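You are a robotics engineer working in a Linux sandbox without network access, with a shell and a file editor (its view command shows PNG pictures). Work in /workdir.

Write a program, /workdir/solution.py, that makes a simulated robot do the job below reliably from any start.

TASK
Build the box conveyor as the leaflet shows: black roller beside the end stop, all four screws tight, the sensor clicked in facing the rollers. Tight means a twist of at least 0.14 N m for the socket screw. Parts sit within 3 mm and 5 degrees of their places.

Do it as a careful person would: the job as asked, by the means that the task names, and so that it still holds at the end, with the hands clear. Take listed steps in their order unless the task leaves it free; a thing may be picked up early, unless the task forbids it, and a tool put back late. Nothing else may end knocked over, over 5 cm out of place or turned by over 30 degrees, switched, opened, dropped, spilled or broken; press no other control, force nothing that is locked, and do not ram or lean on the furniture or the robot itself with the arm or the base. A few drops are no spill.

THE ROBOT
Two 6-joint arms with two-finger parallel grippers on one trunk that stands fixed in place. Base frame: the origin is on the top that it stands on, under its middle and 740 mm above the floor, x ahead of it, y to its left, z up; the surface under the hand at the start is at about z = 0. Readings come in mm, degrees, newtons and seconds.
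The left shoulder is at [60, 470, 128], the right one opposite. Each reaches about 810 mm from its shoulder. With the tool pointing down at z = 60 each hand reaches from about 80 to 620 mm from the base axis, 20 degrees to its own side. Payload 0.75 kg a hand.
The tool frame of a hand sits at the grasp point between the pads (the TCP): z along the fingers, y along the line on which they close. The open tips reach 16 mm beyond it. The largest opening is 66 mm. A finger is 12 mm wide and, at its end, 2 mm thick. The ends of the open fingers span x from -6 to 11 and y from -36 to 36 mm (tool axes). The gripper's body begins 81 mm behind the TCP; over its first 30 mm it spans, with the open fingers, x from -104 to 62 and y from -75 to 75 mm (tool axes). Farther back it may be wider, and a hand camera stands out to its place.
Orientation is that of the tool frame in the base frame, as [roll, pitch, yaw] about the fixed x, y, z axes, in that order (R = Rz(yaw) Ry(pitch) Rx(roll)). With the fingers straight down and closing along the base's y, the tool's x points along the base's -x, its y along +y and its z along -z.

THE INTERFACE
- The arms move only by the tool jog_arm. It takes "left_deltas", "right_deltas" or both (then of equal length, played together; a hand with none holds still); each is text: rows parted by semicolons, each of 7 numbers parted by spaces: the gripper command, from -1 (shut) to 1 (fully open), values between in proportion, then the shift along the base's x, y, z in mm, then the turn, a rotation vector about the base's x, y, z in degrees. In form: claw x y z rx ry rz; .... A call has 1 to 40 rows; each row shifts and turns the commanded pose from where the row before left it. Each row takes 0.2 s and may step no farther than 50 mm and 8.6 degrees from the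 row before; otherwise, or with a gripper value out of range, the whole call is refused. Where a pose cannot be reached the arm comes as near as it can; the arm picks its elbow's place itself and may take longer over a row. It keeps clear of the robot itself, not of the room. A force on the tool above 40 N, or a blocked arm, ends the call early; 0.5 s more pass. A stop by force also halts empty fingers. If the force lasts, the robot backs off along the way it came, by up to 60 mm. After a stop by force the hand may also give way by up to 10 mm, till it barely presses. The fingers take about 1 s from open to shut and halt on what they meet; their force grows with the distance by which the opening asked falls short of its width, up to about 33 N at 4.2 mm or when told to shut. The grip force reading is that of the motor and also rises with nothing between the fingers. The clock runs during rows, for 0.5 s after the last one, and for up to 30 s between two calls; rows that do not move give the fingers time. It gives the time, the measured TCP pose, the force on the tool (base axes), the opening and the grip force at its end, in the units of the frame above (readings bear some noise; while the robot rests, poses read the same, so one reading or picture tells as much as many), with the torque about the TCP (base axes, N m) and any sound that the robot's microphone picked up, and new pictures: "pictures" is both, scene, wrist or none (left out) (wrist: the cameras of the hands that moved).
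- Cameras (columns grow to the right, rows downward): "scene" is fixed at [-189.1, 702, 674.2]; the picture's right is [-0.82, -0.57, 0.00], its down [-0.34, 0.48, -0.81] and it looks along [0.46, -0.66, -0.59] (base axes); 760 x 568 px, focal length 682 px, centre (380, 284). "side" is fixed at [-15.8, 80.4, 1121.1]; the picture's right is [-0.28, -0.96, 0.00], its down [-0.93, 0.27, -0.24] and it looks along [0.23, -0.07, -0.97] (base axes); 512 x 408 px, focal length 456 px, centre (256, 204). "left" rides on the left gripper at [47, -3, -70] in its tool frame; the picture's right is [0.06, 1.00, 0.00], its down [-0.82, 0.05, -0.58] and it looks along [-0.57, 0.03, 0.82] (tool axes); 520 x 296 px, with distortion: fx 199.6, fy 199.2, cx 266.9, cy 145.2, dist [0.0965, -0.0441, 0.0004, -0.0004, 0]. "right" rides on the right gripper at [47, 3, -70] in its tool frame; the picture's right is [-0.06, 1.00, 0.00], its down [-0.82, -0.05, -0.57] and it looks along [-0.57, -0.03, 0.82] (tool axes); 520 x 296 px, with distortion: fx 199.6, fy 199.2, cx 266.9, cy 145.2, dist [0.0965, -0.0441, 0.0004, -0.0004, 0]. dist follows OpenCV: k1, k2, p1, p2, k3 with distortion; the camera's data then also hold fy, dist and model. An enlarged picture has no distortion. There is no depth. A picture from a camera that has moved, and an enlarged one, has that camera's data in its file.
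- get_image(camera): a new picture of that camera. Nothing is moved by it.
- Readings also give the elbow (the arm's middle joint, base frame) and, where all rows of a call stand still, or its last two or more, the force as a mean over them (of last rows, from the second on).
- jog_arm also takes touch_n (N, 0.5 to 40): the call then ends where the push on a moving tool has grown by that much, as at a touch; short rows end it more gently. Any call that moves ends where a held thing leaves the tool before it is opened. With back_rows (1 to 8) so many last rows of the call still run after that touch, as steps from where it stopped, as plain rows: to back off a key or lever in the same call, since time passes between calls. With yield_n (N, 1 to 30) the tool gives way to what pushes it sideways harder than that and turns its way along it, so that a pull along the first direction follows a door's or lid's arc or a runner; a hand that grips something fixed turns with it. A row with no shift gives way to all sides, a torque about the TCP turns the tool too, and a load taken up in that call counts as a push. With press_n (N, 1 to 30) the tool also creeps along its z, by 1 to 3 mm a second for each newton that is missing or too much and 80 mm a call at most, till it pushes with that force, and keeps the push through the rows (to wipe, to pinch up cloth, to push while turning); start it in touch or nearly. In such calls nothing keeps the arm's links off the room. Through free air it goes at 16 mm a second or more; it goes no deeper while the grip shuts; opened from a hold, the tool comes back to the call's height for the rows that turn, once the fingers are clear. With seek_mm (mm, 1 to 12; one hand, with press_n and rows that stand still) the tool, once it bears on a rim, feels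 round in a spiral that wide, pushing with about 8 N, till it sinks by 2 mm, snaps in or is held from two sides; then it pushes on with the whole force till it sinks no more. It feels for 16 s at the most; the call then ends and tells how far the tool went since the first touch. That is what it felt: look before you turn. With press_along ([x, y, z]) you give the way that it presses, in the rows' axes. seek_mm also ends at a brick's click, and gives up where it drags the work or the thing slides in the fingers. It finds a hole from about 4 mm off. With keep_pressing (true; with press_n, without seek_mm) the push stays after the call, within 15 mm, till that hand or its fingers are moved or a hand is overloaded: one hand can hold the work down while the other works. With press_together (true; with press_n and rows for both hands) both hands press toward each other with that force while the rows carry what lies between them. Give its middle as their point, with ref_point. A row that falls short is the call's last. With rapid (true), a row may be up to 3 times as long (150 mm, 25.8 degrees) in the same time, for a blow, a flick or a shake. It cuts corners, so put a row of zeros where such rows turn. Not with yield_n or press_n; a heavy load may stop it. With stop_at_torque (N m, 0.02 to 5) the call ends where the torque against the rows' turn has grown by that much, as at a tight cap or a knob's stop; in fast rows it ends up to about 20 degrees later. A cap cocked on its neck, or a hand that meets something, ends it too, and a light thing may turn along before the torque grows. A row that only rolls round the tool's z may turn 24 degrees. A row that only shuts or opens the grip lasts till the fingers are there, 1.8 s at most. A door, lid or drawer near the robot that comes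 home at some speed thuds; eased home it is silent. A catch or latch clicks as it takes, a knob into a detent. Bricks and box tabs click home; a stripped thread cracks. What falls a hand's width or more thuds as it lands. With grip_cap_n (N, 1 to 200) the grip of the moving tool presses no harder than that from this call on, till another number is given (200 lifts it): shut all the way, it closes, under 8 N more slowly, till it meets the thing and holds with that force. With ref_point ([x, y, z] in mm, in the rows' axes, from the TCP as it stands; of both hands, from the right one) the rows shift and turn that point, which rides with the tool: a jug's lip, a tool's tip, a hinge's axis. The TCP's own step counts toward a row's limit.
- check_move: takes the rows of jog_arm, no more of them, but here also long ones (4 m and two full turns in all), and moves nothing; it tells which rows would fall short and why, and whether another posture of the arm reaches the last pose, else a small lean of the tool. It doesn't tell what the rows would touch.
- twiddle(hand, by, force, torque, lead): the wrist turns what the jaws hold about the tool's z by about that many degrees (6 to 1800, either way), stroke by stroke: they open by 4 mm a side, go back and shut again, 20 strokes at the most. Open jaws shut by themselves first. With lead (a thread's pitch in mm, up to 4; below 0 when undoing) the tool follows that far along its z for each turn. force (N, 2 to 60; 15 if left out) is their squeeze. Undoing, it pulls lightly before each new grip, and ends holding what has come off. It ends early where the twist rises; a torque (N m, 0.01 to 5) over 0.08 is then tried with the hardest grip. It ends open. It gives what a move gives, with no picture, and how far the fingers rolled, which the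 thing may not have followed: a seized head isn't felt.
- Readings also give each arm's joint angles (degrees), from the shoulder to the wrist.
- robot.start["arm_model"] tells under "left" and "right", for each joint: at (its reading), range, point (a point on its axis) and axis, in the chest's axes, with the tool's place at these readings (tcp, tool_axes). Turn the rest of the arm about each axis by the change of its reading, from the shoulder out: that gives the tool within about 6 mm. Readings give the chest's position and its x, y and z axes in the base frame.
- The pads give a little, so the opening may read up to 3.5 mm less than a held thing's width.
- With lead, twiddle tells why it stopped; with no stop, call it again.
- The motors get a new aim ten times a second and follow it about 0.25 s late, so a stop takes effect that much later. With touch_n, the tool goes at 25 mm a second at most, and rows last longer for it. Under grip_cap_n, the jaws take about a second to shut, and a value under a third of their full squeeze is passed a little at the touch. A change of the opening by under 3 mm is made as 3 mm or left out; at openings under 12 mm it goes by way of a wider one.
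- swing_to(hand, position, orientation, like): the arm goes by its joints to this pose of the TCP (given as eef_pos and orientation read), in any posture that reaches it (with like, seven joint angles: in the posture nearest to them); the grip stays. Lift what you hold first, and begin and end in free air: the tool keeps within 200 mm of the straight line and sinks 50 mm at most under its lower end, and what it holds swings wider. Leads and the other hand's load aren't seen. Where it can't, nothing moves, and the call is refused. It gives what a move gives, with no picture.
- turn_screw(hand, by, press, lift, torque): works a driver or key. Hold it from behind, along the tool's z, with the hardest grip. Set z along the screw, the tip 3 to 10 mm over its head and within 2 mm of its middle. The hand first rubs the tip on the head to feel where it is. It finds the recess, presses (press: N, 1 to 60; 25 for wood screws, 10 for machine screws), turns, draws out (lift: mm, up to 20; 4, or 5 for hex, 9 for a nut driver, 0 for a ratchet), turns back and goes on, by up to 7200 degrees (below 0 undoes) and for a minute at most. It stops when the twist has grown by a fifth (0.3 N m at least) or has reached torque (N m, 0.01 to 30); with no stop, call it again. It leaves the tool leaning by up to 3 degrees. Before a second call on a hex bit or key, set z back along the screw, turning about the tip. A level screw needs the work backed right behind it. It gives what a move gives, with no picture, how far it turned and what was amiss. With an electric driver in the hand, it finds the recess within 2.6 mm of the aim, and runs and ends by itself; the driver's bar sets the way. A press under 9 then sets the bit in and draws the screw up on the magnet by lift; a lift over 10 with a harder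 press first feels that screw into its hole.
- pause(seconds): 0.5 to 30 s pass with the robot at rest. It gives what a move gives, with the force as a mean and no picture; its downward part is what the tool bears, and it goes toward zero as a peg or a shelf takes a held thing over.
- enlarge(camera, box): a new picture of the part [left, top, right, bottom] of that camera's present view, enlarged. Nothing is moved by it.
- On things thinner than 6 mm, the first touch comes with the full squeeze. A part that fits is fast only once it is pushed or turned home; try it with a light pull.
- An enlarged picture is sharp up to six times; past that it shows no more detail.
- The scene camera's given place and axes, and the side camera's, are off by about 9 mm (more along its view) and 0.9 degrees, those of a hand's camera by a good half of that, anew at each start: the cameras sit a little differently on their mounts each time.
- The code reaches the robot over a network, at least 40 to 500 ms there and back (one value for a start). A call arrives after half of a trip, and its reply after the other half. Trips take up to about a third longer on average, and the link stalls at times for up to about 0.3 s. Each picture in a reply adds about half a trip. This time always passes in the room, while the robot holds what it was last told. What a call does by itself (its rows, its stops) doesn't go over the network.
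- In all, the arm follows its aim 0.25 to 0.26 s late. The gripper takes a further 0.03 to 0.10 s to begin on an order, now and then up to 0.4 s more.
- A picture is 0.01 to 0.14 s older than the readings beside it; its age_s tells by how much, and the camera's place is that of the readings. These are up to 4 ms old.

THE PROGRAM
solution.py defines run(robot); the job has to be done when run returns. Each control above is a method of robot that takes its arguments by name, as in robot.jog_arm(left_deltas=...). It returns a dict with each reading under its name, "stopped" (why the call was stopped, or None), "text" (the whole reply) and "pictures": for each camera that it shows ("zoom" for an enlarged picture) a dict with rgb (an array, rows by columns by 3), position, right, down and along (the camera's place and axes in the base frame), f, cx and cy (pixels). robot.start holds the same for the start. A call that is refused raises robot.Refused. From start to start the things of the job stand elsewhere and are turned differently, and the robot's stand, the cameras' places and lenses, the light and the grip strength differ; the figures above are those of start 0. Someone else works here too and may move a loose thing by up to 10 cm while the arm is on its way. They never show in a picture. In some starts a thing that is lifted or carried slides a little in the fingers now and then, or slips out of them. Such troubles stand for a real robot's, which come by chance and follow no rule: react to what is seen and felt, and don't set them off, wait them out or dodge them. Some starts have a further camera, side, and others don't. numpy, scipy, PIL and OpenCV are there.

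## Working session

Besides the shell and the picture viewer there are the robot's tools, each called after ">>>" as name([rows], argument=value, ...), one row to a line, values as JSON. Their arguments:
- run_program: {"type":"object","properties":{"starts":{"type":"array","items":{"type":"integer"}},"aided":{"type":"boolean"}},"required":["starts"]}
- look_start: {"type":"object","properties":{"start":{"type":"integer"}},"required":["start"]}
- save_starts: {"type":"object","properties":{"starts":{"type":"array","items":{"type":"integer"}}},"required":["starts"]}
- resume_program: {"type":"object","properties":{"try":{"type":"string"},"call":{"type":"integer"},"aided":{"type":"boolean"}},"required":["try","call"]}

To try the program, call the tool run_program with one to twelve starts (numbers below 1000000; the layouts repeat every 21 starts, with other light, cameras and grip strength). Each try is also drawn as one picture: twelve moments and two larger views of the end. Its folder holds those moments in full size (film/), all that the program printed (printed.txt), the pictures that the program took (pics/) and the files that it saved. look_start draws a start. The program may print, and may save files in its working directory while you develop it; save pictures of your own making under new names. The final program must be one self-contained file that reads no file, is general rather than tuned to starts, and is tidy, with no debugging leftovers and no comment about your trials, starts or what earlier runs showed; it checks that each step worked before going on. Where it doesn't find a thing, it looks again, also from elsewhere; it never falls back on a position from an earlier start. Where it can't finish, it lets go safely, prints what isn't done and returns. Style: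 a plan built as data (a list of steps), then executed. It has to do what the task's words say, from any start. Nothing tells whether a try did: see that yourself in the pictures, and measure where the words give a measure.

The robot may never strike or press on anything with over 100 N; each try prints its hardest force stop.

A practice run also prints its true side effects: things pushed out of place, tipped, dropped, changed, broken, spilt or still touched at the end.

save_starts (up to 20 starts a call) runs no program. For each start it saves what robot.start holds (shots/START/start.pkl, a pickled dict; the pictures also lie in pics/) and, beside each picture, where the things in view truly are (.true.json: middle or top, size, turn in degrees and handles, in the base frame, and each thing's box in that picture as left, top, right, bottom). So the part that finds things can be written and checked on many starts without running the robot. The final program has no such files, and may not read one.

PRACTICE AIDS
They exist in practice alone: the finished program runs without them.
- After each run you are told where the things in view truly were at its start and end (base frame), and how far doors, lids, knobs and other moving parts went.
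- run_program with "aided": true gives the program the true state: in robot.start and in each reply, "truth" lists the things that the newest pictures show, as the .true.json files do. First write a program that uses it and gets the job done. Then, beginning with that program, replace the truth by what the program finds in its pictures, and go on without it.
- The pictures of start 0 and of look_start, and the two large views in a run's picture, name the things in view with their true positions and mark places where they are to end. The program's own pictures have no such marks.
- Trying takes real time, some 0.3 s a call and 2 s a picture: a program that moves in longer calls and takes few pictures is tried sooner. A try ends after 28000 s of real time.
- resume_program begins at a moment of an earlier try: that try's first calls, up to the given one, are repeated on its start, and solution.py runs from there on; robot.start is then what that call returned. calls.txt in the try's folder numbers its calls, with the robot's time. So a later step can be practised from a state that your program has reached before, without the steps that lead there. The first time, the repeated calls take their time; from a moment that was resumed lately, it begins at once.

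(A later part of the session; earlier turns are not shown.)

```bash
cd /workdir && ls && wc -l src/*.py && cat fin.sh mk.sh && cat src/j_plan.py
```

```text
__pycache__
an32.npz
an32.py
an33.py
an34.py
an35.py
an36.py
an37.py
an38.npz
an38.py
an39.py
an40.py
bl.py
body.py
bund.pkl
bund.py
cal2.pkl
cal23.pkl
cal44.pkl
cal8.pkl
cand.pkl
ch.py
ch2.py
cmp.py
cq.py
dev.py
dry.py
e1.py
e2.py
e3.py
e4.py
e5.py
ed.py
ex_body.py
exp1.py
exp2.py
exp3.py
exp4.py
f0.pkl
f16.pkl
f3.pkl
fin.sh
fing.py
fits.pkl
follow.pkl
fp.pkl
fr1.py
fv.py
head.py
ih
ih.sh
ih2.py
ih3.py
ihe.py
ihs.pkl
kk.py
lastpics.py
ld.py
lg.py
lg2.py
lm.py
mk.sh
mon.sh
mont.py
nt.sh
o.png
o1.png
o1.txt
o2.txt
off.py
old
p1.py
p16.prof
p2.py
p3.py
p4.prof
p4.txt
pf.py
pics
plot.py
pv.py
q10.py
q11.py
q12.py
q13.py
q14.py
q6.py
q7.py
q8.py
q9.py
rec.py
rf
rp.py
rq.py
runs
shots
solution.py
src
src_bak_0025
src_bak_026
src_bak_029
src_bak_030
src_bak_031
src_bak_037
src_bak_041
src_bak_049
st.py
start0
su.py
sv.py
sy.py
t.py
t1.py
t10.py
t11.py
t12.py
t13.py
t14.py
t15.py
t16.py
t17.py
t2.py
t3.py
t4.py
t5.py
t6.py
t7.py
t8.py
t9.py
tail.py
top.log
tp.py
tq.py
tr.py
tw.pkl
tx.py
v
w0.pkl
w10.pkl
w12.pkl
w13.pkl
w3.pkl
w4.pkl
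w5.pkl
w9.pkl
x19.py
x20.py
x21.py
x22.py
x_drop.py
xlib.py
    84 src/a_geom.py
   127 src/b_shape.py
   217 src/c_view.py
    78 src/d_links.py
    89 src/e_belief.py
   183 src/f_parts.py
    98 src/g_eye.py
   182 src/h_arm.py
   304 src/i_world.py
   244 src/j_plan.py
   542 src/k_job.py
  2148 total
#!/bin/bash
cd /workdir
(cat head.py; for f in src/*.py; do cat $f; echo; echo; done; cat tail.py) > solution.py; python3 -m py_compile solution.py && wc -l solution.py && md5sum solution.py
#!/bin/bash
# mk.sh [RUN START STEP [STOP [extra.py]]] : resume from the saved state before STEP;  mk.sh - - - STOP
cd /workdir
R=""; if [ -n "$1" ] && [ "$1" != "-" ]; then R=$(ls /workdir/runs/$(printf '%03d' $1)_start$2/state$(printf '%02d' $3)_*.pkl | awk '{print (index($0,"_end")>0), $0}' | sort | cut -d" " -f2 | head -1); echo $R; fi
(cat head.py; for f in src/*.py; do cat $f; echo; echo; done; cat rec.py; sed "s#RESUMEPATH#$R#; s#STOPAT#${4:-99}#; s#SKIPLIST#$SKIP#" body.py; [ -n "$5" ] && cat $5) > solution.py; python3 -m py_compile solution.py
# ---------------------------------------------------------------- grasps and routes

BACK_OFF = 45.0
TABLE = Shape().box((-500, 1000), (-1000, 1000), (-50, -1.5)).solids


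def down(yaw, pitch=0.0):
    """The tool pointing down; a positive pitch lifts the side of its camera."""
    return turn(z=yaw) @ turn(y=180 + pitch)


class Hold:
    """A way to hold a part: the tool's pose in the part's axes, the width gripped, and the opening on the way there."""

    def __init__(self, T, width, opening, cost):
        self.T, self.width, self.opening, self.cost = T, width, opening, cost


def allow(kind, T, depth, width, cost=0.0):
    """Adds holds that bring a point of the pads, so far from the fingers' ends, to the origin of T."""
    for spare, tight in ((15, 0.0), (8, 2.0)):
        kind.holds.append(Hold(T @ shift(-2.0, 0, depth - 16), width, width + spare, cost + tight))


def list_holds():
    pitches = (-36, -24, -12, 0, 12, 24, 36)
    for kind in ROLLERS:
        kind.turns = [turn(x=roll) @ turn(z=yaw) for roll in range(0, 360, 10) for yaw in (0, 180)]
        for x, pitch in product((-26, -16, -6, 8, 22), pitches):
            hold = shift(x) @ down(0, pitch)
            unseen = apply(inv(hold), (-62, 0, 0))[0] - 42
            allow(kind, hold, 7, 2 * kind.radius, (x / 22) ** 2 + np.clip(unseen, 0, 4))
    for kind in (RAIL, END_STOP):
        kind.turns = [np.eye(4), turn(z=180), turn(x=180), turn(y=180)]
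        kind.skews = [turn(x=roll) @ T for roll in (-17, -10, 10, 17) for T in kind.turns]
    for x, z, pitch in product((0, -8, 8, -18, 18, -30, 30), (-2, 0, 2), pitches):
        allow(RAIL, shift(x, 0, z + 5.5 * abs(np.sin(pitch * RAD))) @ down(0, pitch), 0, 26, (x / 5) ** 2 + z + 2)
    for x, z, pitch in product((0, -12, 12, -28, 28), (6, 10), pitches):
        allow(END_STOP, shift(x, 0, z) @ down(0, pitch), 6, 20, (x / 8) ** 2 + z / 4)
    for pitch, (roll, width) in product((-50, -45, -40, 40, 45, 50), ((0, 20), (90, 32))):  # a fallen one is righted by way of its end
        allow(END_STOP, turn(x=roll) @ shift(38 * np.sign(pitch), 0, 3) @ down(0, pitch), 6, width, 20)
    for yaw, pitch in product((0, 180), range(-180, 180, 10)):
        for z in (0, 6, 12):
            allow(SENSOR, shift(z=z) @ down(yaw + 90, pitch), 6, 24, 3.0 * (10 < pitch < 50))
        allow(SENSOR, shift(0, -1.5, 10) @ down(yaw, pitch), 6, 23, 15)
    SCREW.turns = [turn(z=yaw) for yaw in range(0, 360, 10)]
    for depth, pitch in product((3, 5), (-110, -95, -81, -65, -48, -40, -32, -20, 0, 20, 32, 40, 48, 65, 81, 95, 110)):
        allow(SCREW, shift(z=10) @ down(0, pitch), depth, 13, (5 - depth) / 2 + (pitch > 0) * 2)
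    for kind in (SCREW, *ROLLERS):
        kind.skews = [T @ shift(y=y) for y in (-5, 5) for T in kind.turns]
    for lean, yaw, depth in product((81, 90), (0, 180), (2.5, 4)):
        allow(SCREW, turn(x=-lean) @ down(yaw), depth, 27.5, 3)
    for x, yaw, pitch in product((-50, -25, 0), (0, 180), pitches):
        allow(HOLDER, shift(x, 0, 9 + 5.5 * abs(np.sin(pitch * RAD))) @ down(yaw, pitch), 0, 36)


def strain(arm, tools):
    """How near the joints come to their limits at these poses; infinite beyond them."""
    q = arm.links.joints(tools) - arm.calibration.offsets()
    margin = np.minimum(q - JOINT_RANGES[:, 0], JOINT_RANGES[:, 1] - q)
    return np.where(margin.min(-1) < 0, np.inf, 3 * (np.clip(1 - margin / 18, 0, 1) ** 2).sum(-1))


def room_for(arm, tools, opening, solids, extra=np.zeros((0, 4)), far=20.0):
    """How far the hand (with extra balls) and the forearm stay from the solids at each of these poses."""
    if len(tools) > 1000:
        return np.hstack([room_for(arm, half, opening, solids, extra, far) for half in np.array_split(tools, 2)])
    balls = np.vstack([hand_balls(opening), extra])
    centres = balls[:, :3] @ np.swapaxes(tools[:, :3, :3], 1, 2) + tools[:, None, :3, 3]
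    q = arm.links.joints(tools)
    elbows, wrists = arm.links.elbows(q), tools[:, :3, 3] - arm.links.hand * tools[:, :3, 2]
    forearm = np.stack([elbows + share * (wrists - elbows) for share in (0, 0.3, 0.6, 0.8)], 1)
    radii, fingers = balls[:, 3] + 3 * (balls[:, 3] > 0), balls[:, 3] == 0
    groups = ((centres[:, fingers], 0.0), (centres[:, ~fingers], radii[~fingers]), (forearm, np.array([72.0, 45, 40, 40])))
    folding = arm.links.fold_room(arm.links.tools(q - arm.calibration.offsets()), opening)
    return np.min([folding] + [clearances(points, radius, solids, far).min(1) for points, radius in groups], 0)


def leaning(tools):
    """A cost for how far the tool leans, and for how far its fingers stand at different heights."""
    tilt, slant = np.degrees(np.arccos(np.clip(-tools[..., 2, 2], -1, 1))), np.degrees(np.arcsin(np.abs(tools[..., 2, 1]).clip(0, 1)))
    return np.where((tilt < 53) & (slant < 32), (tilt / 30) ** 2 + (slant / 12) ** 2, np.inf)


def rate(arm, kind, holds, T, solids, given=0.0, most=900, picking=False):
    """For each hold of a part at T: the cost (added to the given one) of its best turn, and that turn."""
    turns = np.array(kind.turns + kind.skews * picking)
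    tools = (T @ turns)[None] @ np.array([hold.T for hold in holds])[:, None]
    cost = leaning(tools) + np.reshape(given, (-1, 1))
    cost[:, len(kind.turns):] += 6
    chosen = np.nonzero(np.isfinite(cost))
    ways = np.array([tools[chosen], tools[chosen] @ shift(z=-BACK_OFF / 2), tools[chosen] @ shift(z=-BACK_OFF),
                     raised(tools[chosen], BACK_OFF / 2), raised(tools[chosen], BACK_OFF)])
    estimate = cost[chosen] + strain(arm, ways[::2]).max(0)
    best = np.argsort(estimate)[:min(most, np.isfinite(estimate).sum())]
    openings, final = np.array([holds[h].opening for h in chosen[0][best]]), np.full(cost.shape, np.inf)
    for opening in set(openings):
        each = best[openings == opening]
        poses = ways[:, each].reshape(-1, 4, 4)
        room = room_for(arm, poses, opening, solids, far=8.0).reshape(5, -1).min(0)
        room = np.minimum(room, 2 * room_for(arm, ways[0, each], opening, TABLE))
        final[chosen[0][each], chosen[1][each]] = np.where(room > 0.8, estimate[each] + 14 / np.clip(room, 0.8, 8) - 1.75, np.inf)
    return final.min(1), turns[final.argmin(1)]


class Move:
    """A pick: which arm takes which thing how, and where it lays it down if it cannot bring it to its goal."""

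    def __init__(self, cost=np.inf, arm=None, thing=None, hold=None, turn=None, spot=None):
        self.cost, self.arm, self.thing, self.hold, self.turn, self.spot = cost, arm, thing, hold, turn, spot

    def tool(self):
        return self.thing.T @ self.turn @ self.hold.T


class Planner:
    def __init__(self, world, arms):
        self.world, self.arms, self.chance = world, arms, np.random.default_rng(1)
        self.failures = dict.fromkeys(arms, 0)

    def burden(self, thing):
        """A cost for each hold of a thing: high if other parts lean on it, and mixed up if the fingers have missed it before."""
        lifted = np.array([apply(raised(thing.T, dz), thing.kind.spine) for dz in (12, 24)])
        others = [s for other in self.world.things if other is not thing and other.kind in PARTS for s in other.solids()]
        leant_on = clearances(lifted, 0.4 * thing.kind.radius, others).min(initial=1) < 0
        return 25.0 * leant_on + int(thing.misses) * self.chance.uniform(1, 9, len(thing.kind.holds))

    def finals(self, kind, goal, solids):
        """For each arm, the cost of each hold at the goal; one that would merely set the part upright counts as a long detour."""
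        base = np.array([hold.cost for hold in kind.holds])
        detour = base + 50 + 3 * leaning(goal @ np.array([hold.T for hold in kind.holds]))
        return {arm: np.minimum(rate(arm, kind, kind.holds, goal, solids, base + 4 * self.failures[arm])[0], detour) for arm in self.arms}

    def first_move(self, things, goal, aside, most=900):
        """The best way to bring one of these things to the goal, or to a spot from which it can get there."""
        kind, best, sources = things[0].kind, Move(), []
        base, finals = np.array([hold.cost for hold in kind.holds]), self.finals(kind, goal, self.world.solids(things))
        for thing, arm in product(things, self.arms):
            costs, turns = rate(arm, kind, kind.holds, thing.T, self.world.solids([thing]), base + self.burden(thing), most, True)
            sources.append((costs, arm, thing, turns))
            total = costs + np.where(finals[arm] - base < 50, finals[arm] - base, np.inf)
            if total.min() < best.cost and not aside:
                best = Move(total.min(), arm, thing, kind.holds[total.argmin()], turns[total.argmin()])
        costs, arm, thing, turns = min(sources, key=lambda source: source[0].min())
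        if best.cost > costs.min() + 18 and np.isfinite(costs.min()):
            cost, h, spot = self.relay(arm, kind, kind.holds, costs, finals, self.world.solids([thing]))
            if cost + 12 < best.cost:
                best = Move(cost, arm, thing, kind.holds[h], turns[h], spot)
        return self.first_move(things, goal, aside, 30000) if best.arm is None and most < 30000 else best

    def free_spots(self, kind, solids):
        """Some poses in which a part would lie on the bare table, each with a cost for how cramped it is there."""
        bare, count = self.world.bare, int(3000 + kind.length ** 2 / 5)
        green = cv2.erode((closed(bare.values.astype(np.float32), 2) > 0.6).astype(np.uint8), disc((kind.radius + 8) / bare.cell))
        turned = np.array([turn(z=yaw) @ rest for yaw in range(0, 360, 3) for rest in kind.rests[:1 if kind is SCREW else 3]])
        spots = self.chance.choice(turned, count)
        spots[:, :2, 3] = self.chance.uniform((90, -430), (480, 430), (count, 2))
        spines = kind.spine @ np.swapaxes(spots[:, :3, :3], 1, 2) + spots[:, None, :3, 3]
        column, row = np.moveaxis(np.clip(bare.cells(spines), 0, np.array(green.shape[::-1]) - 1), -1, 0)
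        on_top = green[row, column].all(1)
        room = clearances(spines[on_top], kind.radius, solids, 40.0).min(1)
        costs = (40 - room) / 8 + (100 - clearances(spines[on_top], kind.radius, self.world.room, 100.0).min(1)) / 25
        return zip(spots[on_top][room > 14], costs[room > 14])

    def relay(self, arm, kind, holds, costs, finals, solids):
        """The best free spot at which this arm can lay a part down so that an arm can take it on to its goal."""
        best, tried = (np.inf, 0, None), 0
        for spot, cramped in self.free_spots(kind, solids):
            first = rate(arm, kind, holds, spot, solids, costs, 10)[0] + cramped
            if first.min() < best[0]:
                second = min(rate(other, kind, kind.holds, spot, solids, finals[other], 10)[0].min() for other in self.arms)
                best, tried = min(best, (first.min() + min(second, 100), first.argmin(), spot), key=lambda b: b[0]), tried + 1
            if tried > (400 if best[0] > 50 else 150):
                break
        return best

    def handiest(self, kind, T, solids):
        """The cost, arm and hold of the easiest way to grip a thing at this pose."""
        costs = np.array([rate(arm, kind, kind.holds, T, solids)[0] for arm in self.arms])
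        a, h = np.unravel_index(costs.argmin(), costs.shape)
        return costs.min(), self.arms[a], kind.holds[h]

    def way_aside(self, holder, thing):
        """The shift of the screw holder that frees a thing best, or None if the holder is not in the way."""
        others = self.world.solids([thing, holder])
        rim = apply(holder.T, np.array(list(product(np.linspace(-98, 98, 15), (-34, 0, 34), [3]))))
        options = [(self.handiest(thing.kind, thing.T, others + holder.solids())[0] - 8, None)]
        for sweep in [shift(*rot(angle * Z)[0] * 36) for angle in range(0, 360, 30)]:
            if clearances(apply(sweep, rim)[None], 0.0, others + thing.solids()).min() > 8:
                options.append((self.handiest(thing.kind, thing.T, others + HOLDER.bulk.placed(sweep @ holder.T))[0], sweep))
        return min(options, key=lambda option: option[0])[1]

    def rake(self, thing, count=24000):
        """The best arm, pose of its shut fingers behind or on a thing (in the thing's axes), and shift by which to sweep it."""
        kind, solids, options = thing.kind, self.world.solids([thing]), []
        spine = apply(thing.T, kind.spine)
        point = spine[-1] if kind is SCREW else spine.mean(0)
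        high = [solid for solid in solids if solid[1][:, 2].max() > point[2]]
        angle, length, behind, along, *angles = self.chance.uniform((0, 15, 0, -90, 0, 145, -30), (360, 35, 85, 90, 360, 215, 30), (count, 7)).T
        way, tools = np.c_[np.cos(angle * RAD), np.sin(angle * RAD), 0 * angle], np.tile(np.eye(4), (count, 1, 1))
        tools[:, :3, :3] = Rotation.from_euler("ZYX", np.transpose(angles), degrees=True).as_matrix()
        tools[:, :3, 3] = point + np.outer(np.cos(behind * RAD), kind.radius * Z) - (kind.radius + 4) * np.sin(behind * RAD)[:, None] * way
        tools[:, :3, 3] += np.outer(along * (kind is RAIL), thing.T[:3, 0])
        tools = tools @ shift(-2.4, 0, -16)
        ends = tools.copy()
        ends[:, :3, 3] += length[:, None] * way
        now, *free = [clearances(spine + (k * length[:, None] * way)[:, None], kind.radius, high).min(1) for k in (0, 0.5, 1.3)]
        merit = free[1] / 2 + length / 4 + 5 * np.abs((tools[:, :3, 0] * way).sum(1)) - leaning(tools) / 2
        merit += -behind if kind is RAIL else behind / 3  # a rail on its edge is tipped over by dragging its top
        merit -= 60 * np.abs(way @ thing.T[:3, 0]) * (kind.length > 60)
        for arm in self.arms:
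            cost, room = np.where(np.min(free, 0) > np.minimum(now, -2), -merit, np.inf), np.full(count, 12.0)
            for poses in (tools, ends, raised(tools, BACK_OFF), raised(ends, BACK_OFF)):
                left = np.flatnonzero(np.isfinite(cost) & (room > 1))
                cost[left] += strain(arm, poses[left]) / 4
                left = left[np.isfinite(cost[left])]
                room[left] = np.minimum(room[left], room_for(arm, poses[left], 0.0, high, far=12.0))
            cost = np.where(room > 1, cost + 20 / np.maximum(room, 1), np.inf)
            for k in np.argsort(cost)[:min(8, np.isfinite(cost).sum())]:
                sweep = ends[k] @ inv(tools[k])
                options.append((cost[k] + min(self.handiest(kind, sweep @ thing.T, solids)[0], 45) / 2, arm, inv(thing.T) @ tools[k], sweep))
        if not options:
            raise Trouble(f"no hand can get at the {kind.name}")
        return min(options, key=lambda option: option[0])[1:]

    def route(self, arm, goal):
        """Joint angles of the lowest path to the goal that keeps the arm and its load clear."""
        start, solids, options = arm.tool, self.world.solids() + TABLE, []
        limits = JOINT_RANGES.T + arm.calibration.offsets()
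        load = np.c_[apply(inv(arm.hold.T), arm.part.spine), np.full(len(arm.part.spine), arm.part.radius)] if arm.part else np.zeros((0, 4))
        for height, share in product((0, 120, 165, 215, 270), (0, 0.5, 1)):
            ups = [arm.links.drawn_in(raised(T, max(height - T[2, 3], 0)), 0) if height > T[2, 3] else T for T in (start, goal)]
            q = arm.links.joints(np.array([start, ups[0]] + [arm.links.drawn_in(T, share) for T in ups if share] + [ups[1], goal]))
            q[1:-1] = np.clip(q[1:-1], np.minimum(limits[0], q[[0, -1]].min(0)), np.maximum(limits[1], q[[0, -1]].max(0)))
            tools = arm.links.tools(np.vstack([np.linspace(a, b, 2 + int(np.abs(b - a).max() / 2.5)) for a, b in zip(q, q[1:])]))
            room = room_for(arm, tools, arm.gap, solids, load, 30.0)
            need = np.minimum(*(room[k] + 0.3 * np.linalg.norm(tools[:, :3, 3] - tools[k, :3, 3], axis=1) for k in (0, -1))).clip(None, 22)
            options.append(((room - need).min(), arm.links.tools(q)))
            if options[-1][0] > -1:
                break
        return [arm.joints_for(T) for T in max(options, key=lambda option: option[0])[1][1:]]


list_holds()
```

```bash
cd /workdir && cat src/k_job.py | sed -n 1,300p
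```

```text
# ---------------------------------------------------------------- the job

# Places for looking, given for the left hand: x, y, z, yaw and pitch.
SURVEY = [(330, 130, 235, 0, 0), (370, 130, 215, 70, -10), (350, 130, 215, -80, 10), (200, 130, 215, -80, 0), (220, 130, 215, 0, 20),
          (200, 150, 215, 80, 0), (300, 400, 215, 80, 0), (300, 400, 215, 0, 20), (300, 400, 215, -80, 0), (390, 400, 215, 0, 0)]
PARKING, RESTING = (300, 410, 225, 0, 0), (440, 440, 225, 0, 0)
FINGER_BOX, PIXELS_PER_MM = (150, 70, 400, 200), 3.5
IN_HAND_COVER = spread(3, 0.5, 2, 1.0, 4, 1.0)
SLIP_COVER = spread(4, 0.6, 4, 1.5, 9, 1.5)
PADS = np.array(list(product((-2, 2, 6), [0], (4, 8, 12, 15))), float)
NOTHING_TO_FIT = (ValueError, IndexError, cv2.error)  # what a fit raises if a picture offers it nothing
TIGHT, HEAD = 0.14, 11.7  # the twist asked of a screw, and the opening that the fingers read on its head


def station(arm, x, y, z, yaw, pitch):
    return shift(x, arm.sign * y, z) @ down(arm.sign * yaw, pitch)


class Job:
    def __init__(self, robot):
        self.robot, self.sounds, belief = robot, [], Belief()
        self.arms = [Arm(robot, side, belief, self.sounds) for side in ("left", "right")]
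        self.world = World(belief, self.arms)
        self.planner = Planner(self.world, self.arms)
        self.last_seen, self.lost, self.hunts, self.holder_moved = np.array([300.0, 0.0, 0.0]), False, 0, False

    # ---- moving and looking

    def travel(self, arm, goal, *beyond):
        """Takes a hand to a goal, if it can also go on from there through the poses beyond."""
        for other in self.arms:
            if other is not arm:
                self.park(other)
        route = self.planner.route(arm, goal)
        arm.check(route + [arm.joints_for(T) for T in beyond])
        arm.follow(route)

    def park(self, arm, place=PARKING):
        goal = station(arm, *place)
        if np.linalg.norm(gap_to(arm.tool, goal)[:3]) > 40:
            arm.follow(self.planner.route(arm, goal))

    def pictures(self, arm, *focus):
        """A wide view, and a close one of each set of points."""
        views = [arm.eye.view(arm.picture(), arm.gap)]
        for points in focus:
            pixels = np.clip(views[0].project(points), 0, views[0].size)
            half = np.maximum(np.ptp(pixels, axis=0) / 2 + 14, (52, 36))
            middle = np.clip((pixels.min(0) + pixels.max(0)) / 2 + (5, -2), half, views[0].size - half)
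            if half[0] < 170 and half[1] < 140:
                f = PIXELS_PER_MM * np.linalg.norm(np.mean(points, 0) - views[0].T[:3, 3])
                views.append(arm.eye.view(shrunk(arm.picture(np.r_[middle - half, middle + half]), f), arm.gap))
        return views

    def outlooks(self, arm):
        """Poses for looking about; for a second look they differ a little."""
        sway = np.array([20, 20, 0, 0, 0, 8]) * (self.hunts > 0)
        return [moved(station(arm, *place), self.planner.chance.uniform(-sway, sway)) for place in SURVEY]

    def survey(self):
        """Calibrates both hands on the frame and finds all things."""
        world, views = self.world, []
        for arm in self.arms:
            arm.open(WIDEST)
            pictures = []
            for goal in self.outlooks(arm):
                self.travel(arm, goal)
                pictures += [arm.picture()] if pictures else [arm.picture(FINGER_BOX), arm.picture()]
            arm.eye.tune(pictures[:5], arm.gap)
            own = [arm.eye.view(picture, arm.gap) for picture in pictures[1:]]
            if not any(world.find_frame([own[k] for k in order]) for order in ((2, 0, 4), (4, 3, 0), (3, 2, 1))):
                self.hunts += 1
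                raise Trouble("the frame is not in sight")
            for k in (4, 3, 0, 1, 5, 7, 8, 9, 6):
                world.observe([own[k]], world.frame)
            views += own
        world.find_room([view.eye.correct(view) for view in views])
        world.find_all(views)
        for kind in PARTS:
            if world.missing(kind):
                self.hunt(kind)

    def hunt(self, kind):
        """Looks for missing parts from other places, first from near where something was last seen."""
        world, views, self.lost, self.hunts = self.world, [], False, self.hunts + 1
        for arm in sorted(self.arms, key=lambda a: -a.sign * self.last_seen[1]):
            arm.open(WIDEST)
            for goal in sorted(self.outlooks(arm), key=lambda T: np.linalg.norm(T[:2, 3] - self.last_seen[:2])):
                self.travel(arm, goal)
                views += self.pictures(arm)
                world.tie(views[-1])
                if len(views) > 1:
                    world.search(views, kind, 0.77 if len(views) < 6 else 0.72, FLOORS[:1 if len(views) % 4 else 3])
                if not world.missing(kind):
                    return
        world.search(views, kind, 0.64, FLOORS)
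        if kind in (SENSOR, END_STOP) and world.missing(kind):
            for _, T in sorted(world.leads(views, kind, FLOORS), key=lambda lead: -lead[0])[:1]:
                world.add(kind, T)

    def look_at(self, arm, thing):
        """Pictures of a thing from where the hand is; they also renew the frame's pose if they show it."""
        views, frame = self.pictures(arm, np.vstack([corners for _, corners in thing.solids()])), self.world.frame
        if sighted(views[0], apply(raised(frame.T, WALL_TOP), frame.kind.spine), []).mean() > 0.3:
            self.world.observe(views[:1], frame)
        return views

    def approach(self, thing):
        """Brings a hand to where it has a good view of a thing, from another side each time; gives that arm."""
        solids, blockers, options = self.world.solids(), self.world.blockers([thing]), []
        for arm, yaw, pitch, far in product(self.arms, range(-180, 180, 15), (-25, 0, 25), (0, 1)):
            T = shift(*thing.T[:3, 3]) @ down(yaw, pitch) @ shift(z=-65 - 35 * far - thing.kind.radius)
            eye = (T @ arm.eye.mount)[:3, 3]
            covered = hidden(eye, apply(thing.T, thing.kind.spine), blockers).mean() + (thing.kind is SENSOR) * ramp(facing(thing.T, eye), 0.6, 0.3)
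            cost = strain(arm, T) + 100 / max(room_for(arm, T[None], WIDEST, solids)[0], 0.1) + 20 * covered + 10 * far
            options.append((cost + abs(pitch - 25 * (thing.kind is SENSOR)) / 8 + self.planner.chance.uniform(0, 8), arm, T))
        _, arm, T = min(options, key=lambda option: option[0])
        arm.open(WIDEST)
        self.travel(arm, T)
        return arm

    def sight(self, arm, thing):
        """Measures a loose thing from close by; if it is not there, looks for it round about."""
        world, views = self.world, self.look_at(arm, thing)
        if not world.confirm(views, thing):
            world.refuted.append(thing.T[:3, 3])
            world.remove(thing)
            world.search(views, thing.kind, 0.74, FLOORS)
            self.last_seen, self.lost = thing.T[:3, 3], True
            raise Trouble(f"the {thing.kind.name} is not where it was")

    def loaded(self):
        """The arm that holds a part, if any."""
        return next((arm for arm in self.arms if arm.part), None)

    def goal_of(self, kind):
        """Where the next part of a kind belongs."""
        return self.world.frame.T @ next(step.seat for step in PLAN if step.kind is kind and step not in self.world.seated)

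    def has_slipped(self, arm):
        """Whether the part has left the fingers; if so, it may have dropped into its seat, or else has to be looked for."""
        if not arm.part or -5.5 < arm.gap - arm.hold.width < 4:
            return False
        if np.linalg.norm(gap_to(arm.load(), self.goal_of(arm.part))[:3]) < 50:
            self.world.add(arm.part, self.goal_of(arm.part))
        self.last_seen, self.lost, arm.part = arm.tool[:3, 3], True, None
        return True

    def check_grip(self, arm):
        if self.has_slipped(arm):
            raise Trouble("the part is not in the fingers")

    def measure(self, arm, *focus):
        """Measures where the frame is and how the part sits in the fingers, allowing for a slip; tells whether it made the part out."""
        self.check_grip(arm)
        kind, to_part, taken = arm.part, adjoint(arm.hold.T @ shift(z=12)), arm.tool @ inv(arm.taken)
        views, blockers = self.pictures(arm, *focus), self.world.blockers()
        fit = kept = refine(kind, views, taken, to_part @ IN_HAND_COVER @ to_part.T, blockers, arm.load())
        if fit.share < (0.6 if kind in ROLLERS else 0.72):
            slips = [taken @ twist(to_part @ (x, 0, z, 0, pitch, 0)) for x, z, pitch in product((0, -8, 8), (0, 5, -7), (0, -15, 15))]
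            fits = [refine(kind, views, T, to_part @ SLIP_COVER @ to_part.T, blockers) for T in slips]
            pinched = [f for f in fits if f.good and clearances(apply(arm.tool, PADS)[None], 0.0, kind.shape.placed(f.T)).min() < 0]
            fit = max([kept] + pinched, key=lambda f: f.score + 0.08 * kept.count * (f is kept))
        if fit.good:
            sight = unit(fit.T[:3, 3] - views[0].T[:3, 3])
            doubt = 0.5 * (kind.length < 60) * sight @ (taken[:3, 3] - fit.T[:3, 3])  # the size of a small part says little of its distance
            arm.hold = Hold(inv(shift(*doubt * sight) @ fit.T) @ arm.tool, arm.hold.width, arm.hold.opening, 0.0)
            arm.taken = arm.taken if fit is kept else arm.hold.T
        self.world.observe(views, self.world.frame, blockers=kind.shape.placed(arm.load()))
        return fit.good

    # ---- picking and laying down

    def pick(self, move):
        """Takes a thing up, unless it turns out to lie elsewhere than was planned for."""
        arm, thing = move.arm, move.thing
        planned = move.tool()
        thing.misses += 0.5
        arm.open(move.hold.opening)
        self.travel(arm, planned @ shift(z=-BACK_OFF), planned, raised(planned, BACK_OFF))
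        for distance in (BACK_OFF / 2, 8):
            self.sight(arm, thing)
            change = gap_to(planned, move.tool())
            if np.linalg.norm(change[:3]) > 7 or np.linalg.norm(change[3:]) > 9:
                return
            arm.slide(move.tool() @ shift(z=-distance))
        thing.misses += 0.5
        tolerance = 1.2 if thing.kind.length < 60 else 2.4
        if arm.settle(move.tool() @ shift(z=-8), tolerance, 3) < 3 + tolerance:
            arm.slide(move.tool())
            if arm.settle(move.tool(), tolerance, 1) < 7:
                arm.open(0)
        makeshift = thing.kind is SCREW and move.spot is not None and 6 < arm.gap < 9  # by the shank: enough to lay it down elsewhere
        width = arm.gap + 1 if makeshift else move.hold.width
        if not -5.5 < arm.gap - width < 4:
            arm.open(move.hold.opening)
            arm.slide(arm.tool @ shift(z=-BACK_OFF))
            raise Trouble(f"the fingers missed the {thing.kind.name}")
        slip = untwist(inv(move.tool()) @ arm.tool) * (1, 0, 1, 0, 1, 0)
        arm.part, arm.hold = thing.kind, Hold(move.hold.T @ twist(slip), width, move.hold.opening, 0.0)
        arm.taken, arm.origin, arm.spot, arm.misses = arm.hold.T, arm.load(), move.spot, 0
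        self.world.remove(thing)
        self.lift(arm)

    def lift(self, arm):
        """Lifts the part that has been gripped; one that lies under the rim of the trunk's foot is drawn out first."""
        nearest = min(apply(arm.load(), arm.part.spine) * (1, 1, 0), key=np.linalg.norm)
        under = TRUNK_RIM + arm.part.radius + 5 - np.linalg.norm(nearest)
        if under > 0:
            arm.slide(shift(*under * unit(nearest) + 2 * Z) @ arm.tool, pace=4, free=False)
        arm.slide(raised(arm.tool, BACK_OFF), pace=10)
        self.check_grip(arm)

    def rake(self, thing):
        """Sweeps a thing a little way with the shut fingers, so that it is easier to get hold of."""
        arm, hold, sweep = self.planner.rake(thing)
        start = thing.T @ hold
        arm.open(0)
        self.travel(arm, raised(start, BACK_OFF), start, sweep @ start)
        arm.settle(raised(start, 15), 1.0, 4)
        arm.slide(raised(start, -4), pace=4, free=False)
        arm.slide(raised(sweep @ start, -4), pace=4, free=False)
        arm.slide(raised(sweep @ start, BACK_OFF))
        self.world.put(thing, shift(*sweep[:3, 3] / 2) @ thing.T)
        thing.misses = 1
        self.sight(self.approach(thing), thing)

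    def make_way(self, thing):
        """Draws the screw holder a little aside, once only, if it keeps the hands from a thing; tells whether it did."""
        holder = next(iter(self.world.of(HOLDER)), None)
        sweep = self.planner.way_aside(holder, thing) if holder and not self.holder_moved else None
        if sweep is None:
            return False
        cost, arm, hold = self.planner.handiest(HOLDER, holder.T, self.world.solids())
        if not np.isfinite(cost):
            return False
        arm.open(hold.opening)
        self.travel(arm, holder.T @ hold.T @ shift(z=-BACK_OFF), holder.T @ hold.T, sweep @ holder.T @ hold.T)
        self.world.observe(self.pictures(arm), holder)
        arm.settle(holder.T @ hold.T @ shift(z=-15), 1.2, 3)
        arm.slide(holder.T @ hold.T)
        arm.open(0)
        if abs(arm.gap - hold.width) > 5:
            raise Trouble("the fingers missed the screw holder")
        self.holder_moved, thing.misses = True, 0
        arm.slide(sweep @ arm.tool, pace=4, free=False)
        self.world.put(holder, sweep @ holder.T)
        arm.open(hold.opening)
        arm.slide(arm.tool @ shift(z=-BACK_OFF))
        self.world.observe(self.pictures(arm), holder)
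        return True

    def fetch(self, things, aside=False):
        """Takes up one of the things; one that offers no good hold is looked at closely, and then swept into the open."""
        move = self.planner.first_move(things, self.goal_of(things[0].kind), aside)
        thing = move.thing or min(things, key=lambda each: each.misses)
        stubborn = thing.misses >= (2 if move.arm else 1) and self.world.lies_loose(thing)
        if move.arm and not stubborn and (thing.confirmed or thing.kind is not SENSOR):
            return self.pick(move)
        self.sight(self.approach(thing), thing)
        if not stubborn:
            thing.misses += move.arm is None
        elif not self.make_way(thing):
            self.rake(thing)

    def let_go(self, arm):
        """Opens the fingers and backs off; gives the thing that was held."""
        thing = self.world.add(arm.part, arm.load())
        arm.part = None
        arm.open(arm.hold.opening)
        arm.slide(arm.tool @ shift(z=-BACK_OFF / 2))
        arm.slide(arm.tool @ shift(z=-BACK_OFF / 2))
        return thing

    def landing(self, arm, T):
        """How the held part is best turned to come down at T, or None if it cannot."""
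        costs, turns = rate(arm, arm.part, [arm.hold], T, self.world.solids())
        return turns[0] if np.isfinite(costs[0]) else None

    def lay_down(self, arm):
        """Lays the part on a free spot of the table from which it can be taken to its seat, or else back where it was."""
        kind, solids = arm.part, self.world.solids()
        self.measure(arm, apply(arm.load(), kind.spine))
        turned = None if arm.spot is None else self.landing(arm, raised(arm.spot, 3))
        if turned is None:
            finals = self.planner.finals(kind, self.goal_of(kind), solids)
            arm.spot = self.planner.relay(arm, kind, [arm.hold], np.zeros(1), finals, solids)[2]
            turned = None if arm.spot is None else self.landing(arm, arm.spot)
        spot = arm.origin if turned is None else raised(arm.spot @ turned, -kind.lowest(arm.spot @ turned))
        self.travel(arm, raised(spot, BACK_OFF) @ arm.hold.T)
        self.measure(arm, apply(arm.load(), kind.spine))
        arm.slide(raised(spot, 8) @ arm.hold.T)
        arm.slide(raised(spot, -3) @ arm.hold.T, pace=4, free=False)
        arm.relax()
        self.sight(arm, self.let_go(arm))

    # ---- fitting parts

    def accept(self, arm, thing, step):
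        """Looks whether a thing is home in the seat of a step, and if so counts it to the frame."""
```

```bash
cd /workdir && cat src/k_job.py | sed -n 300,545p
```

```text
        """Looks whether a thing is home in the seat of a step, and if so counts it to the frame."""
        home = self.world.is_home(self.look_at(arm, thing), thing, step.seat)
        if home:
            self.world.build_in(thing, step)
        return home

    def insert(self, arm, step, turned):
        """Brings the held part into its seat; tells whether it is there when the hand has let go."""
        kind, world = arm.part, self.world

        def aim(height, x=0.0, y=0.0):
            return raised(world.frame.T @ shift(x, y) @ step.seat, height) @ turned @ arm.hold.T

        def height():
            return (arm.load()[:3, 3] - (world.frame.T @ step.seat)[:3, 3])[2]

        def measure():
            return self.measure(arm, *[apply(world.frame.T @ step.seat, ends) for ends in kind.ends])

        arm.misses += 1
        self.travel(arm, aim(kind.above + 22))
        measure()
        arm.slide(aim(kind.above + 4))
        measure()
        arm.settle(aim(kind.above + 3), 0.8, 2)
        arm.slide(aim(kind.entry + 2), pace=6, free=False)
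        probe, inside = kind.entry - 7, kind.entry - 4
        arm.slide(aim(probe), pace=4, free=False)
        for radius in (2.0, 3.5):
            if height() > inside:
                circle = [aim(probe, radius * np.cos(a), radius * np.sin(a)) for a in np.radians(np.arange(0, 406, 45))]
                arm.follow([arm.joints_for(T) for T in circle + [aim(probe)]], free=False)
        for _ in range(2):
            if height() < inside:
                arm.slide(aim(-4), pace=4, free=False)
                seen = measure()
                astray = np.abs(apply(arm.load(), kind.spine) - apply(world.frame.T @ step.seat @ turned, kind.spine))[:, :2].max()
                if height() < kind.play and (kind is not SCREW or (seen and astray < 3)):
                    return self.accept(arm, self.let_go(arm), step)
        self.planner.failures[arm] += 1
        arm.slide(aim(kind.above + 10))
        return False

    def seat(self, step):
        """One move towards seating a part; tells whether it is seated."""
        kind, world = step.kind, self.world
        goal, arm = world.frame.T @ step.seat, self.loaded()
        if arm:
            turned = self.landing(arm, goal) if arm.spot is None and arm.misses < 3 else None
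            return self.lay_down(arm) if turned is None else self.insert(arm, step, turned)
        if world.missing(kind) and (self.lost or not world.of(kind)):
            self.hunt(kind)
        if not world.of(kind):
            raise Trouble(f"no {kind.name} is in sight")
        astray = [thing for thing in world.of(kind) if np.linalg.norm(thing.T[:3, 3] - goal[:3, 3]) < 30]
        for thing in astray[:1]:
            for _ in range(2):
                arm = self.approach(thing)
                if self.accept(arm, thing, step):
                    return True
            self.sight(arm, thing)
        return self.fetch(astray or world.of(kind))

    def reach_down(self, place, over, opening, yaws, pitches=(0,), roll=None):
        """Brings the handier arm over a place on the frame; gives it, and its pose with the fingers' ends there."""
        options, solids = [], self.world.solids([self.world.frame])
        for arm, yaw, pitch in product(self.arms, yaws, pitches):
            T = shift(*place[:3, 3]) @ down(yaw, pitch) @ shift(z=-16)
            tools = np.array([self.world.frame.T @ raised(T, dz) for dz in (0, over)])
            cost = strain(arm, tools).mean() + 30 / max(room_for(arm, tools, opening, solids).min(), 0.1) + abs(pitch) / 4
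            cost += self.planner.failures[arm] * self.planner.chance.uniform(0, 4)
            options.append((cost + (0 if roll is None else abs(arm.links.joints(tools[0])[5] - roll) / 10), arm, T))
        _, arm, T = min(options, key=lambda option: option[0])
        self.planner.failures[arm] += 1
        arm.open(opening)
        self.travel(arm, raised(self.world.frame.T @ T, over))
        return arm, T

    def gauge(self, arm, step):
        """How far the head of a screw that has been set stands over the rail."""
        frame, halfway = self.world.frame, raised(step.seat, 4)
        views = self.pictures(arm, np.vstack([corners for _, corners in SCREW.shape.placed(frame.T @ halfway)]))
        self.world.observe(views, frame)
        cover, blockers = spread(0.7, 0.7, 4, 2, 2, 0.01), self.world.blockers()
        fits = [refine(SCREW, views, frame.T @ halfway, cover, blockers, frame.T @ raised(step.seat, z)) for z in np.linspace(0, 8, 4)]
        fit = max(fits, key=lambda f: f.score)
        if not fit.good:
            self.world.take_out(step.after)
            raise Trouble("the screw cannot be made out in its hole")
        return (inv(frame.T @ step.seat) @ fit.T)[2, 3]

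    def tighten(self, step):
        """Turns a screw in with the fingers; tells whether its head is down and has three times taken more than the twist asked."""
        frame = self.world.frame
        arm, T = self.reach_down(step.seat @ shift(z=6), 25, 21, range(-180, 180, 10), roll=-145)
        self.gauge(arm, step)
        arm.settle(raised(frame.T @ T, 12), 0.7, 3)
        arm.slide(raised(frame.T @ T, -3), pace=4, free=False)
        rail, sinking, proofs = arm.reading[2, 3], 1.0, 0
        arm.slide(raised(arm.tool, 16))
        for _ in range(18):
            out = self.gauge(arm, step)
            if out < 1.3 and proofs >= 3:
                return True
            height, aside, turns = (1.8, 2.5, [12] * 24) if out < 1.3 else (out + 1.0, 1.5, [145] * 2)
            goal = frame.T @ T @ shift(-aside)
            goal = raised(goal, rail + height + sinking - arm.calibration.reading_for(goal)[2, 3])
            arm.settle(raised(goal, 6), 0.7, 3)
            arm.slide(goal, pace=4, free=False)
            arm.relax()
            arm.open(0)
            sinking += 0.6 * (rail + height - arm.reading[2, 3])
            roll = arm.q[5]
            twists = self.stroke(arm, turns) if abs(arm.gap - HEAD) < 2 else []
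            proofs += sum(felt > TIGHT + 0.04 for felt in twists) >= 2 and arm.reading[2, 3] > rail + 0.3
            arm.open(21)
            arm.slide(raised(arm.tool, 14))
            arm.roll(roll - arm.q[5])
        return False

    def stroke(self, arm, turns):
        """Rolls the gripping hand till the fingers slip round the head, or off it; gives the twists felt."""
        twists = []
        try:
            for degrees in turns:
                if arm.gap > HEAD - 2 and sum(felt > TIGHT + 0.04 for felt in twists) < 3:
                    twists.append(arm.roll(degrees))
        except Trouble:
            if arm.gap > HEAD - 2:
                raise
        return twists

    def snapped(self):
        """Whether the sensor has been heard to snap in, and not to pop out since."""
        return [sound for sound in self.sounds if sound in ("snap", "pop")][-1:] == ["snap"]

    def click(self, step):
        """Grips the sensor low down and pushes it straight into its socket, harder and harder; tells whether it is fast."""
        if self.snapped():
            return True
        frame = self.world.frame
        arm, T = self.reach_down(step.seat @ shift(z=-3), BACK_OFF, 52, (90, -90), (0, 4, -4, 8, -8, 14, -14, 20, -20))
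        self.world.observe(self.pictures(arm), frame)
        arm.slide(raised(frame.T @ T, 25))
        self.world.observe(self.pictures(arm), frame)
        goal = frame.T @ T @ shift(-2.0)
        arm.settle(raised(goal, 8), 0.7, 3)
        arm.slide(goal, pace=4)
        arm.relax()
        try:
            arm.open(0)
            if abs(arm.gap - 23) > 2:
                self.world.take_out(step.after)
                raise Trouble("the sensor does not stand in its socket")
            q = arm.q
            for force in (5, 9, 13, 17, 22):
                if not self.snapped():
                    arm.push(q, force)
            arm.relax()
        finally:
            arm.open(52)
        arm.slide(raised(goal, BACK_OFF))
        return self.snapped()

    def clear_frame(self, step):
        """One move towards taking out what lies in the frame; tells whether it is empty."""
        if self.loaded():
            return self.lay_down(self.loaded())
        for kind in [kind for kind in PARTS if self.lost and self.world.missing(kind)]:
            self.hunt(kind)
        for thing in self.world.of(*PARTS):
            points = apply(inv(self.world.frame.T) @ thing.T, thing.kind.spine)
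            if ((np.abs(points[:, 0] - 10) < 180) & (np.abs(points[:, 1]) < 70)).any():
                return self.fetch([thing], aside=True)
        return True

    def find_things(self, step):
        self.survey()
        return True

    def rest(self, step):
        for arm in self.arms:
            self.park(arm, RESTING)
        return True

    def recover(self):
        """After trouble: finds out what the hands still hold, and gets them clear."""
        for arm in self.arms:
            with suppress(Trouble, self.robot.Refused):
                if arm.part:
                    arm.open(0)
                    if self.has_slipped(arm):
                        arm.open(arm.hold.opening)
                elif arm.opening == 0:
                    arm.open(arm.gap + 15)
                if arm.tool[2, 3] < 110:
                    arm.slide(arm.links.drawn_in(raised(arm.tool, BACK_OFF), 0))

    def do(self, step):
        """Works at a step till it is done, or till it has been tried too often."""
        self.planner.failures, self.hunts = dict.fromkeys(self.arms, 0), 0
        for _ in range(40):
            try:
                if self.hunts > 6 or (step.after and step.after not in self.world.seated and not self.do(step.after)):
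                    break
                if step.action(self, step):
                    return True
            except (Trouble, self.robot.Refused, *NOTHING_TO_FIT) as trouble:
                print(f"{step.name}: {trouble}")
                self.recover()
        return False

    def put_away(self, step):
        """One move towards empty hands; tells whether they are empty."""
        arm = self.loaded()
        return self.lay_down(arm) if arm else True


class Step:
    """What to do, with which kind of part, where that belongs on the frame, and which step must have seated it."""

    def __init__(self, name, action, kind=None, seat=None, after=None):
        self.name, self.action, self.kind, self.seat, self.after = name, action, kind, seat, after


def set_and_fasten(name, kind, seat, verb, action, depth):
    first = Step(f"set {name}", Job.seat, kind, raised(seat, depth))
    return first, Step(f"{verb} {name}", action, seat=seat, after=first)


HOLES = [shift(x, y, WALL_TOP + 8) for y in (RAIL_LINE, -RAIL_LINE) for x in (SCREW_AT, -SCREW_AT)]
PLAN = [
    Step("find the parts", Job.find_things),
    Step("clear the frame", Job.clear_frame),
    *[Step(f"seat steel roller {k + 1}", Job.seat, STEEL_ROLLER, shift(x, 0, 40) @ turn(z=90)) for k, x in enumerate(SLOTS[-2::-1])],
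    Step("seat the black roller", Job.seat, BLACK_ROLLER, shift(SLOTS[-1], 0, 40) @ turn(z=90)),
    *[Step(f"seat rail {k + 1}", Job.seat, RAIL, shift(0, y, WALL_TOP + 7)) for k, y in enumerate((RAIL_LINE, -RAIL_LINE))],
    *[step for k, hole in enumerate(HOLES) for step in set_and_fasten(f"screw {k + 1}", SCREW, hole, "tighten", Job.tighten, 5)],
    Step("seat the end stop", Job.seat, END_STOP, shift(END_WALL, 0, END_WALL_TOP + 16) @ turn(z=90)),
    *set_and_fasten("the sensor", SENSOR, shift(*SOCKET, 66), "click in", Job.click, 1),
    Step("take the hands away", Job.rest),
]
GIVING_UP = [Step("put down what is held", Job.put_away), PLAN[-1]]
```

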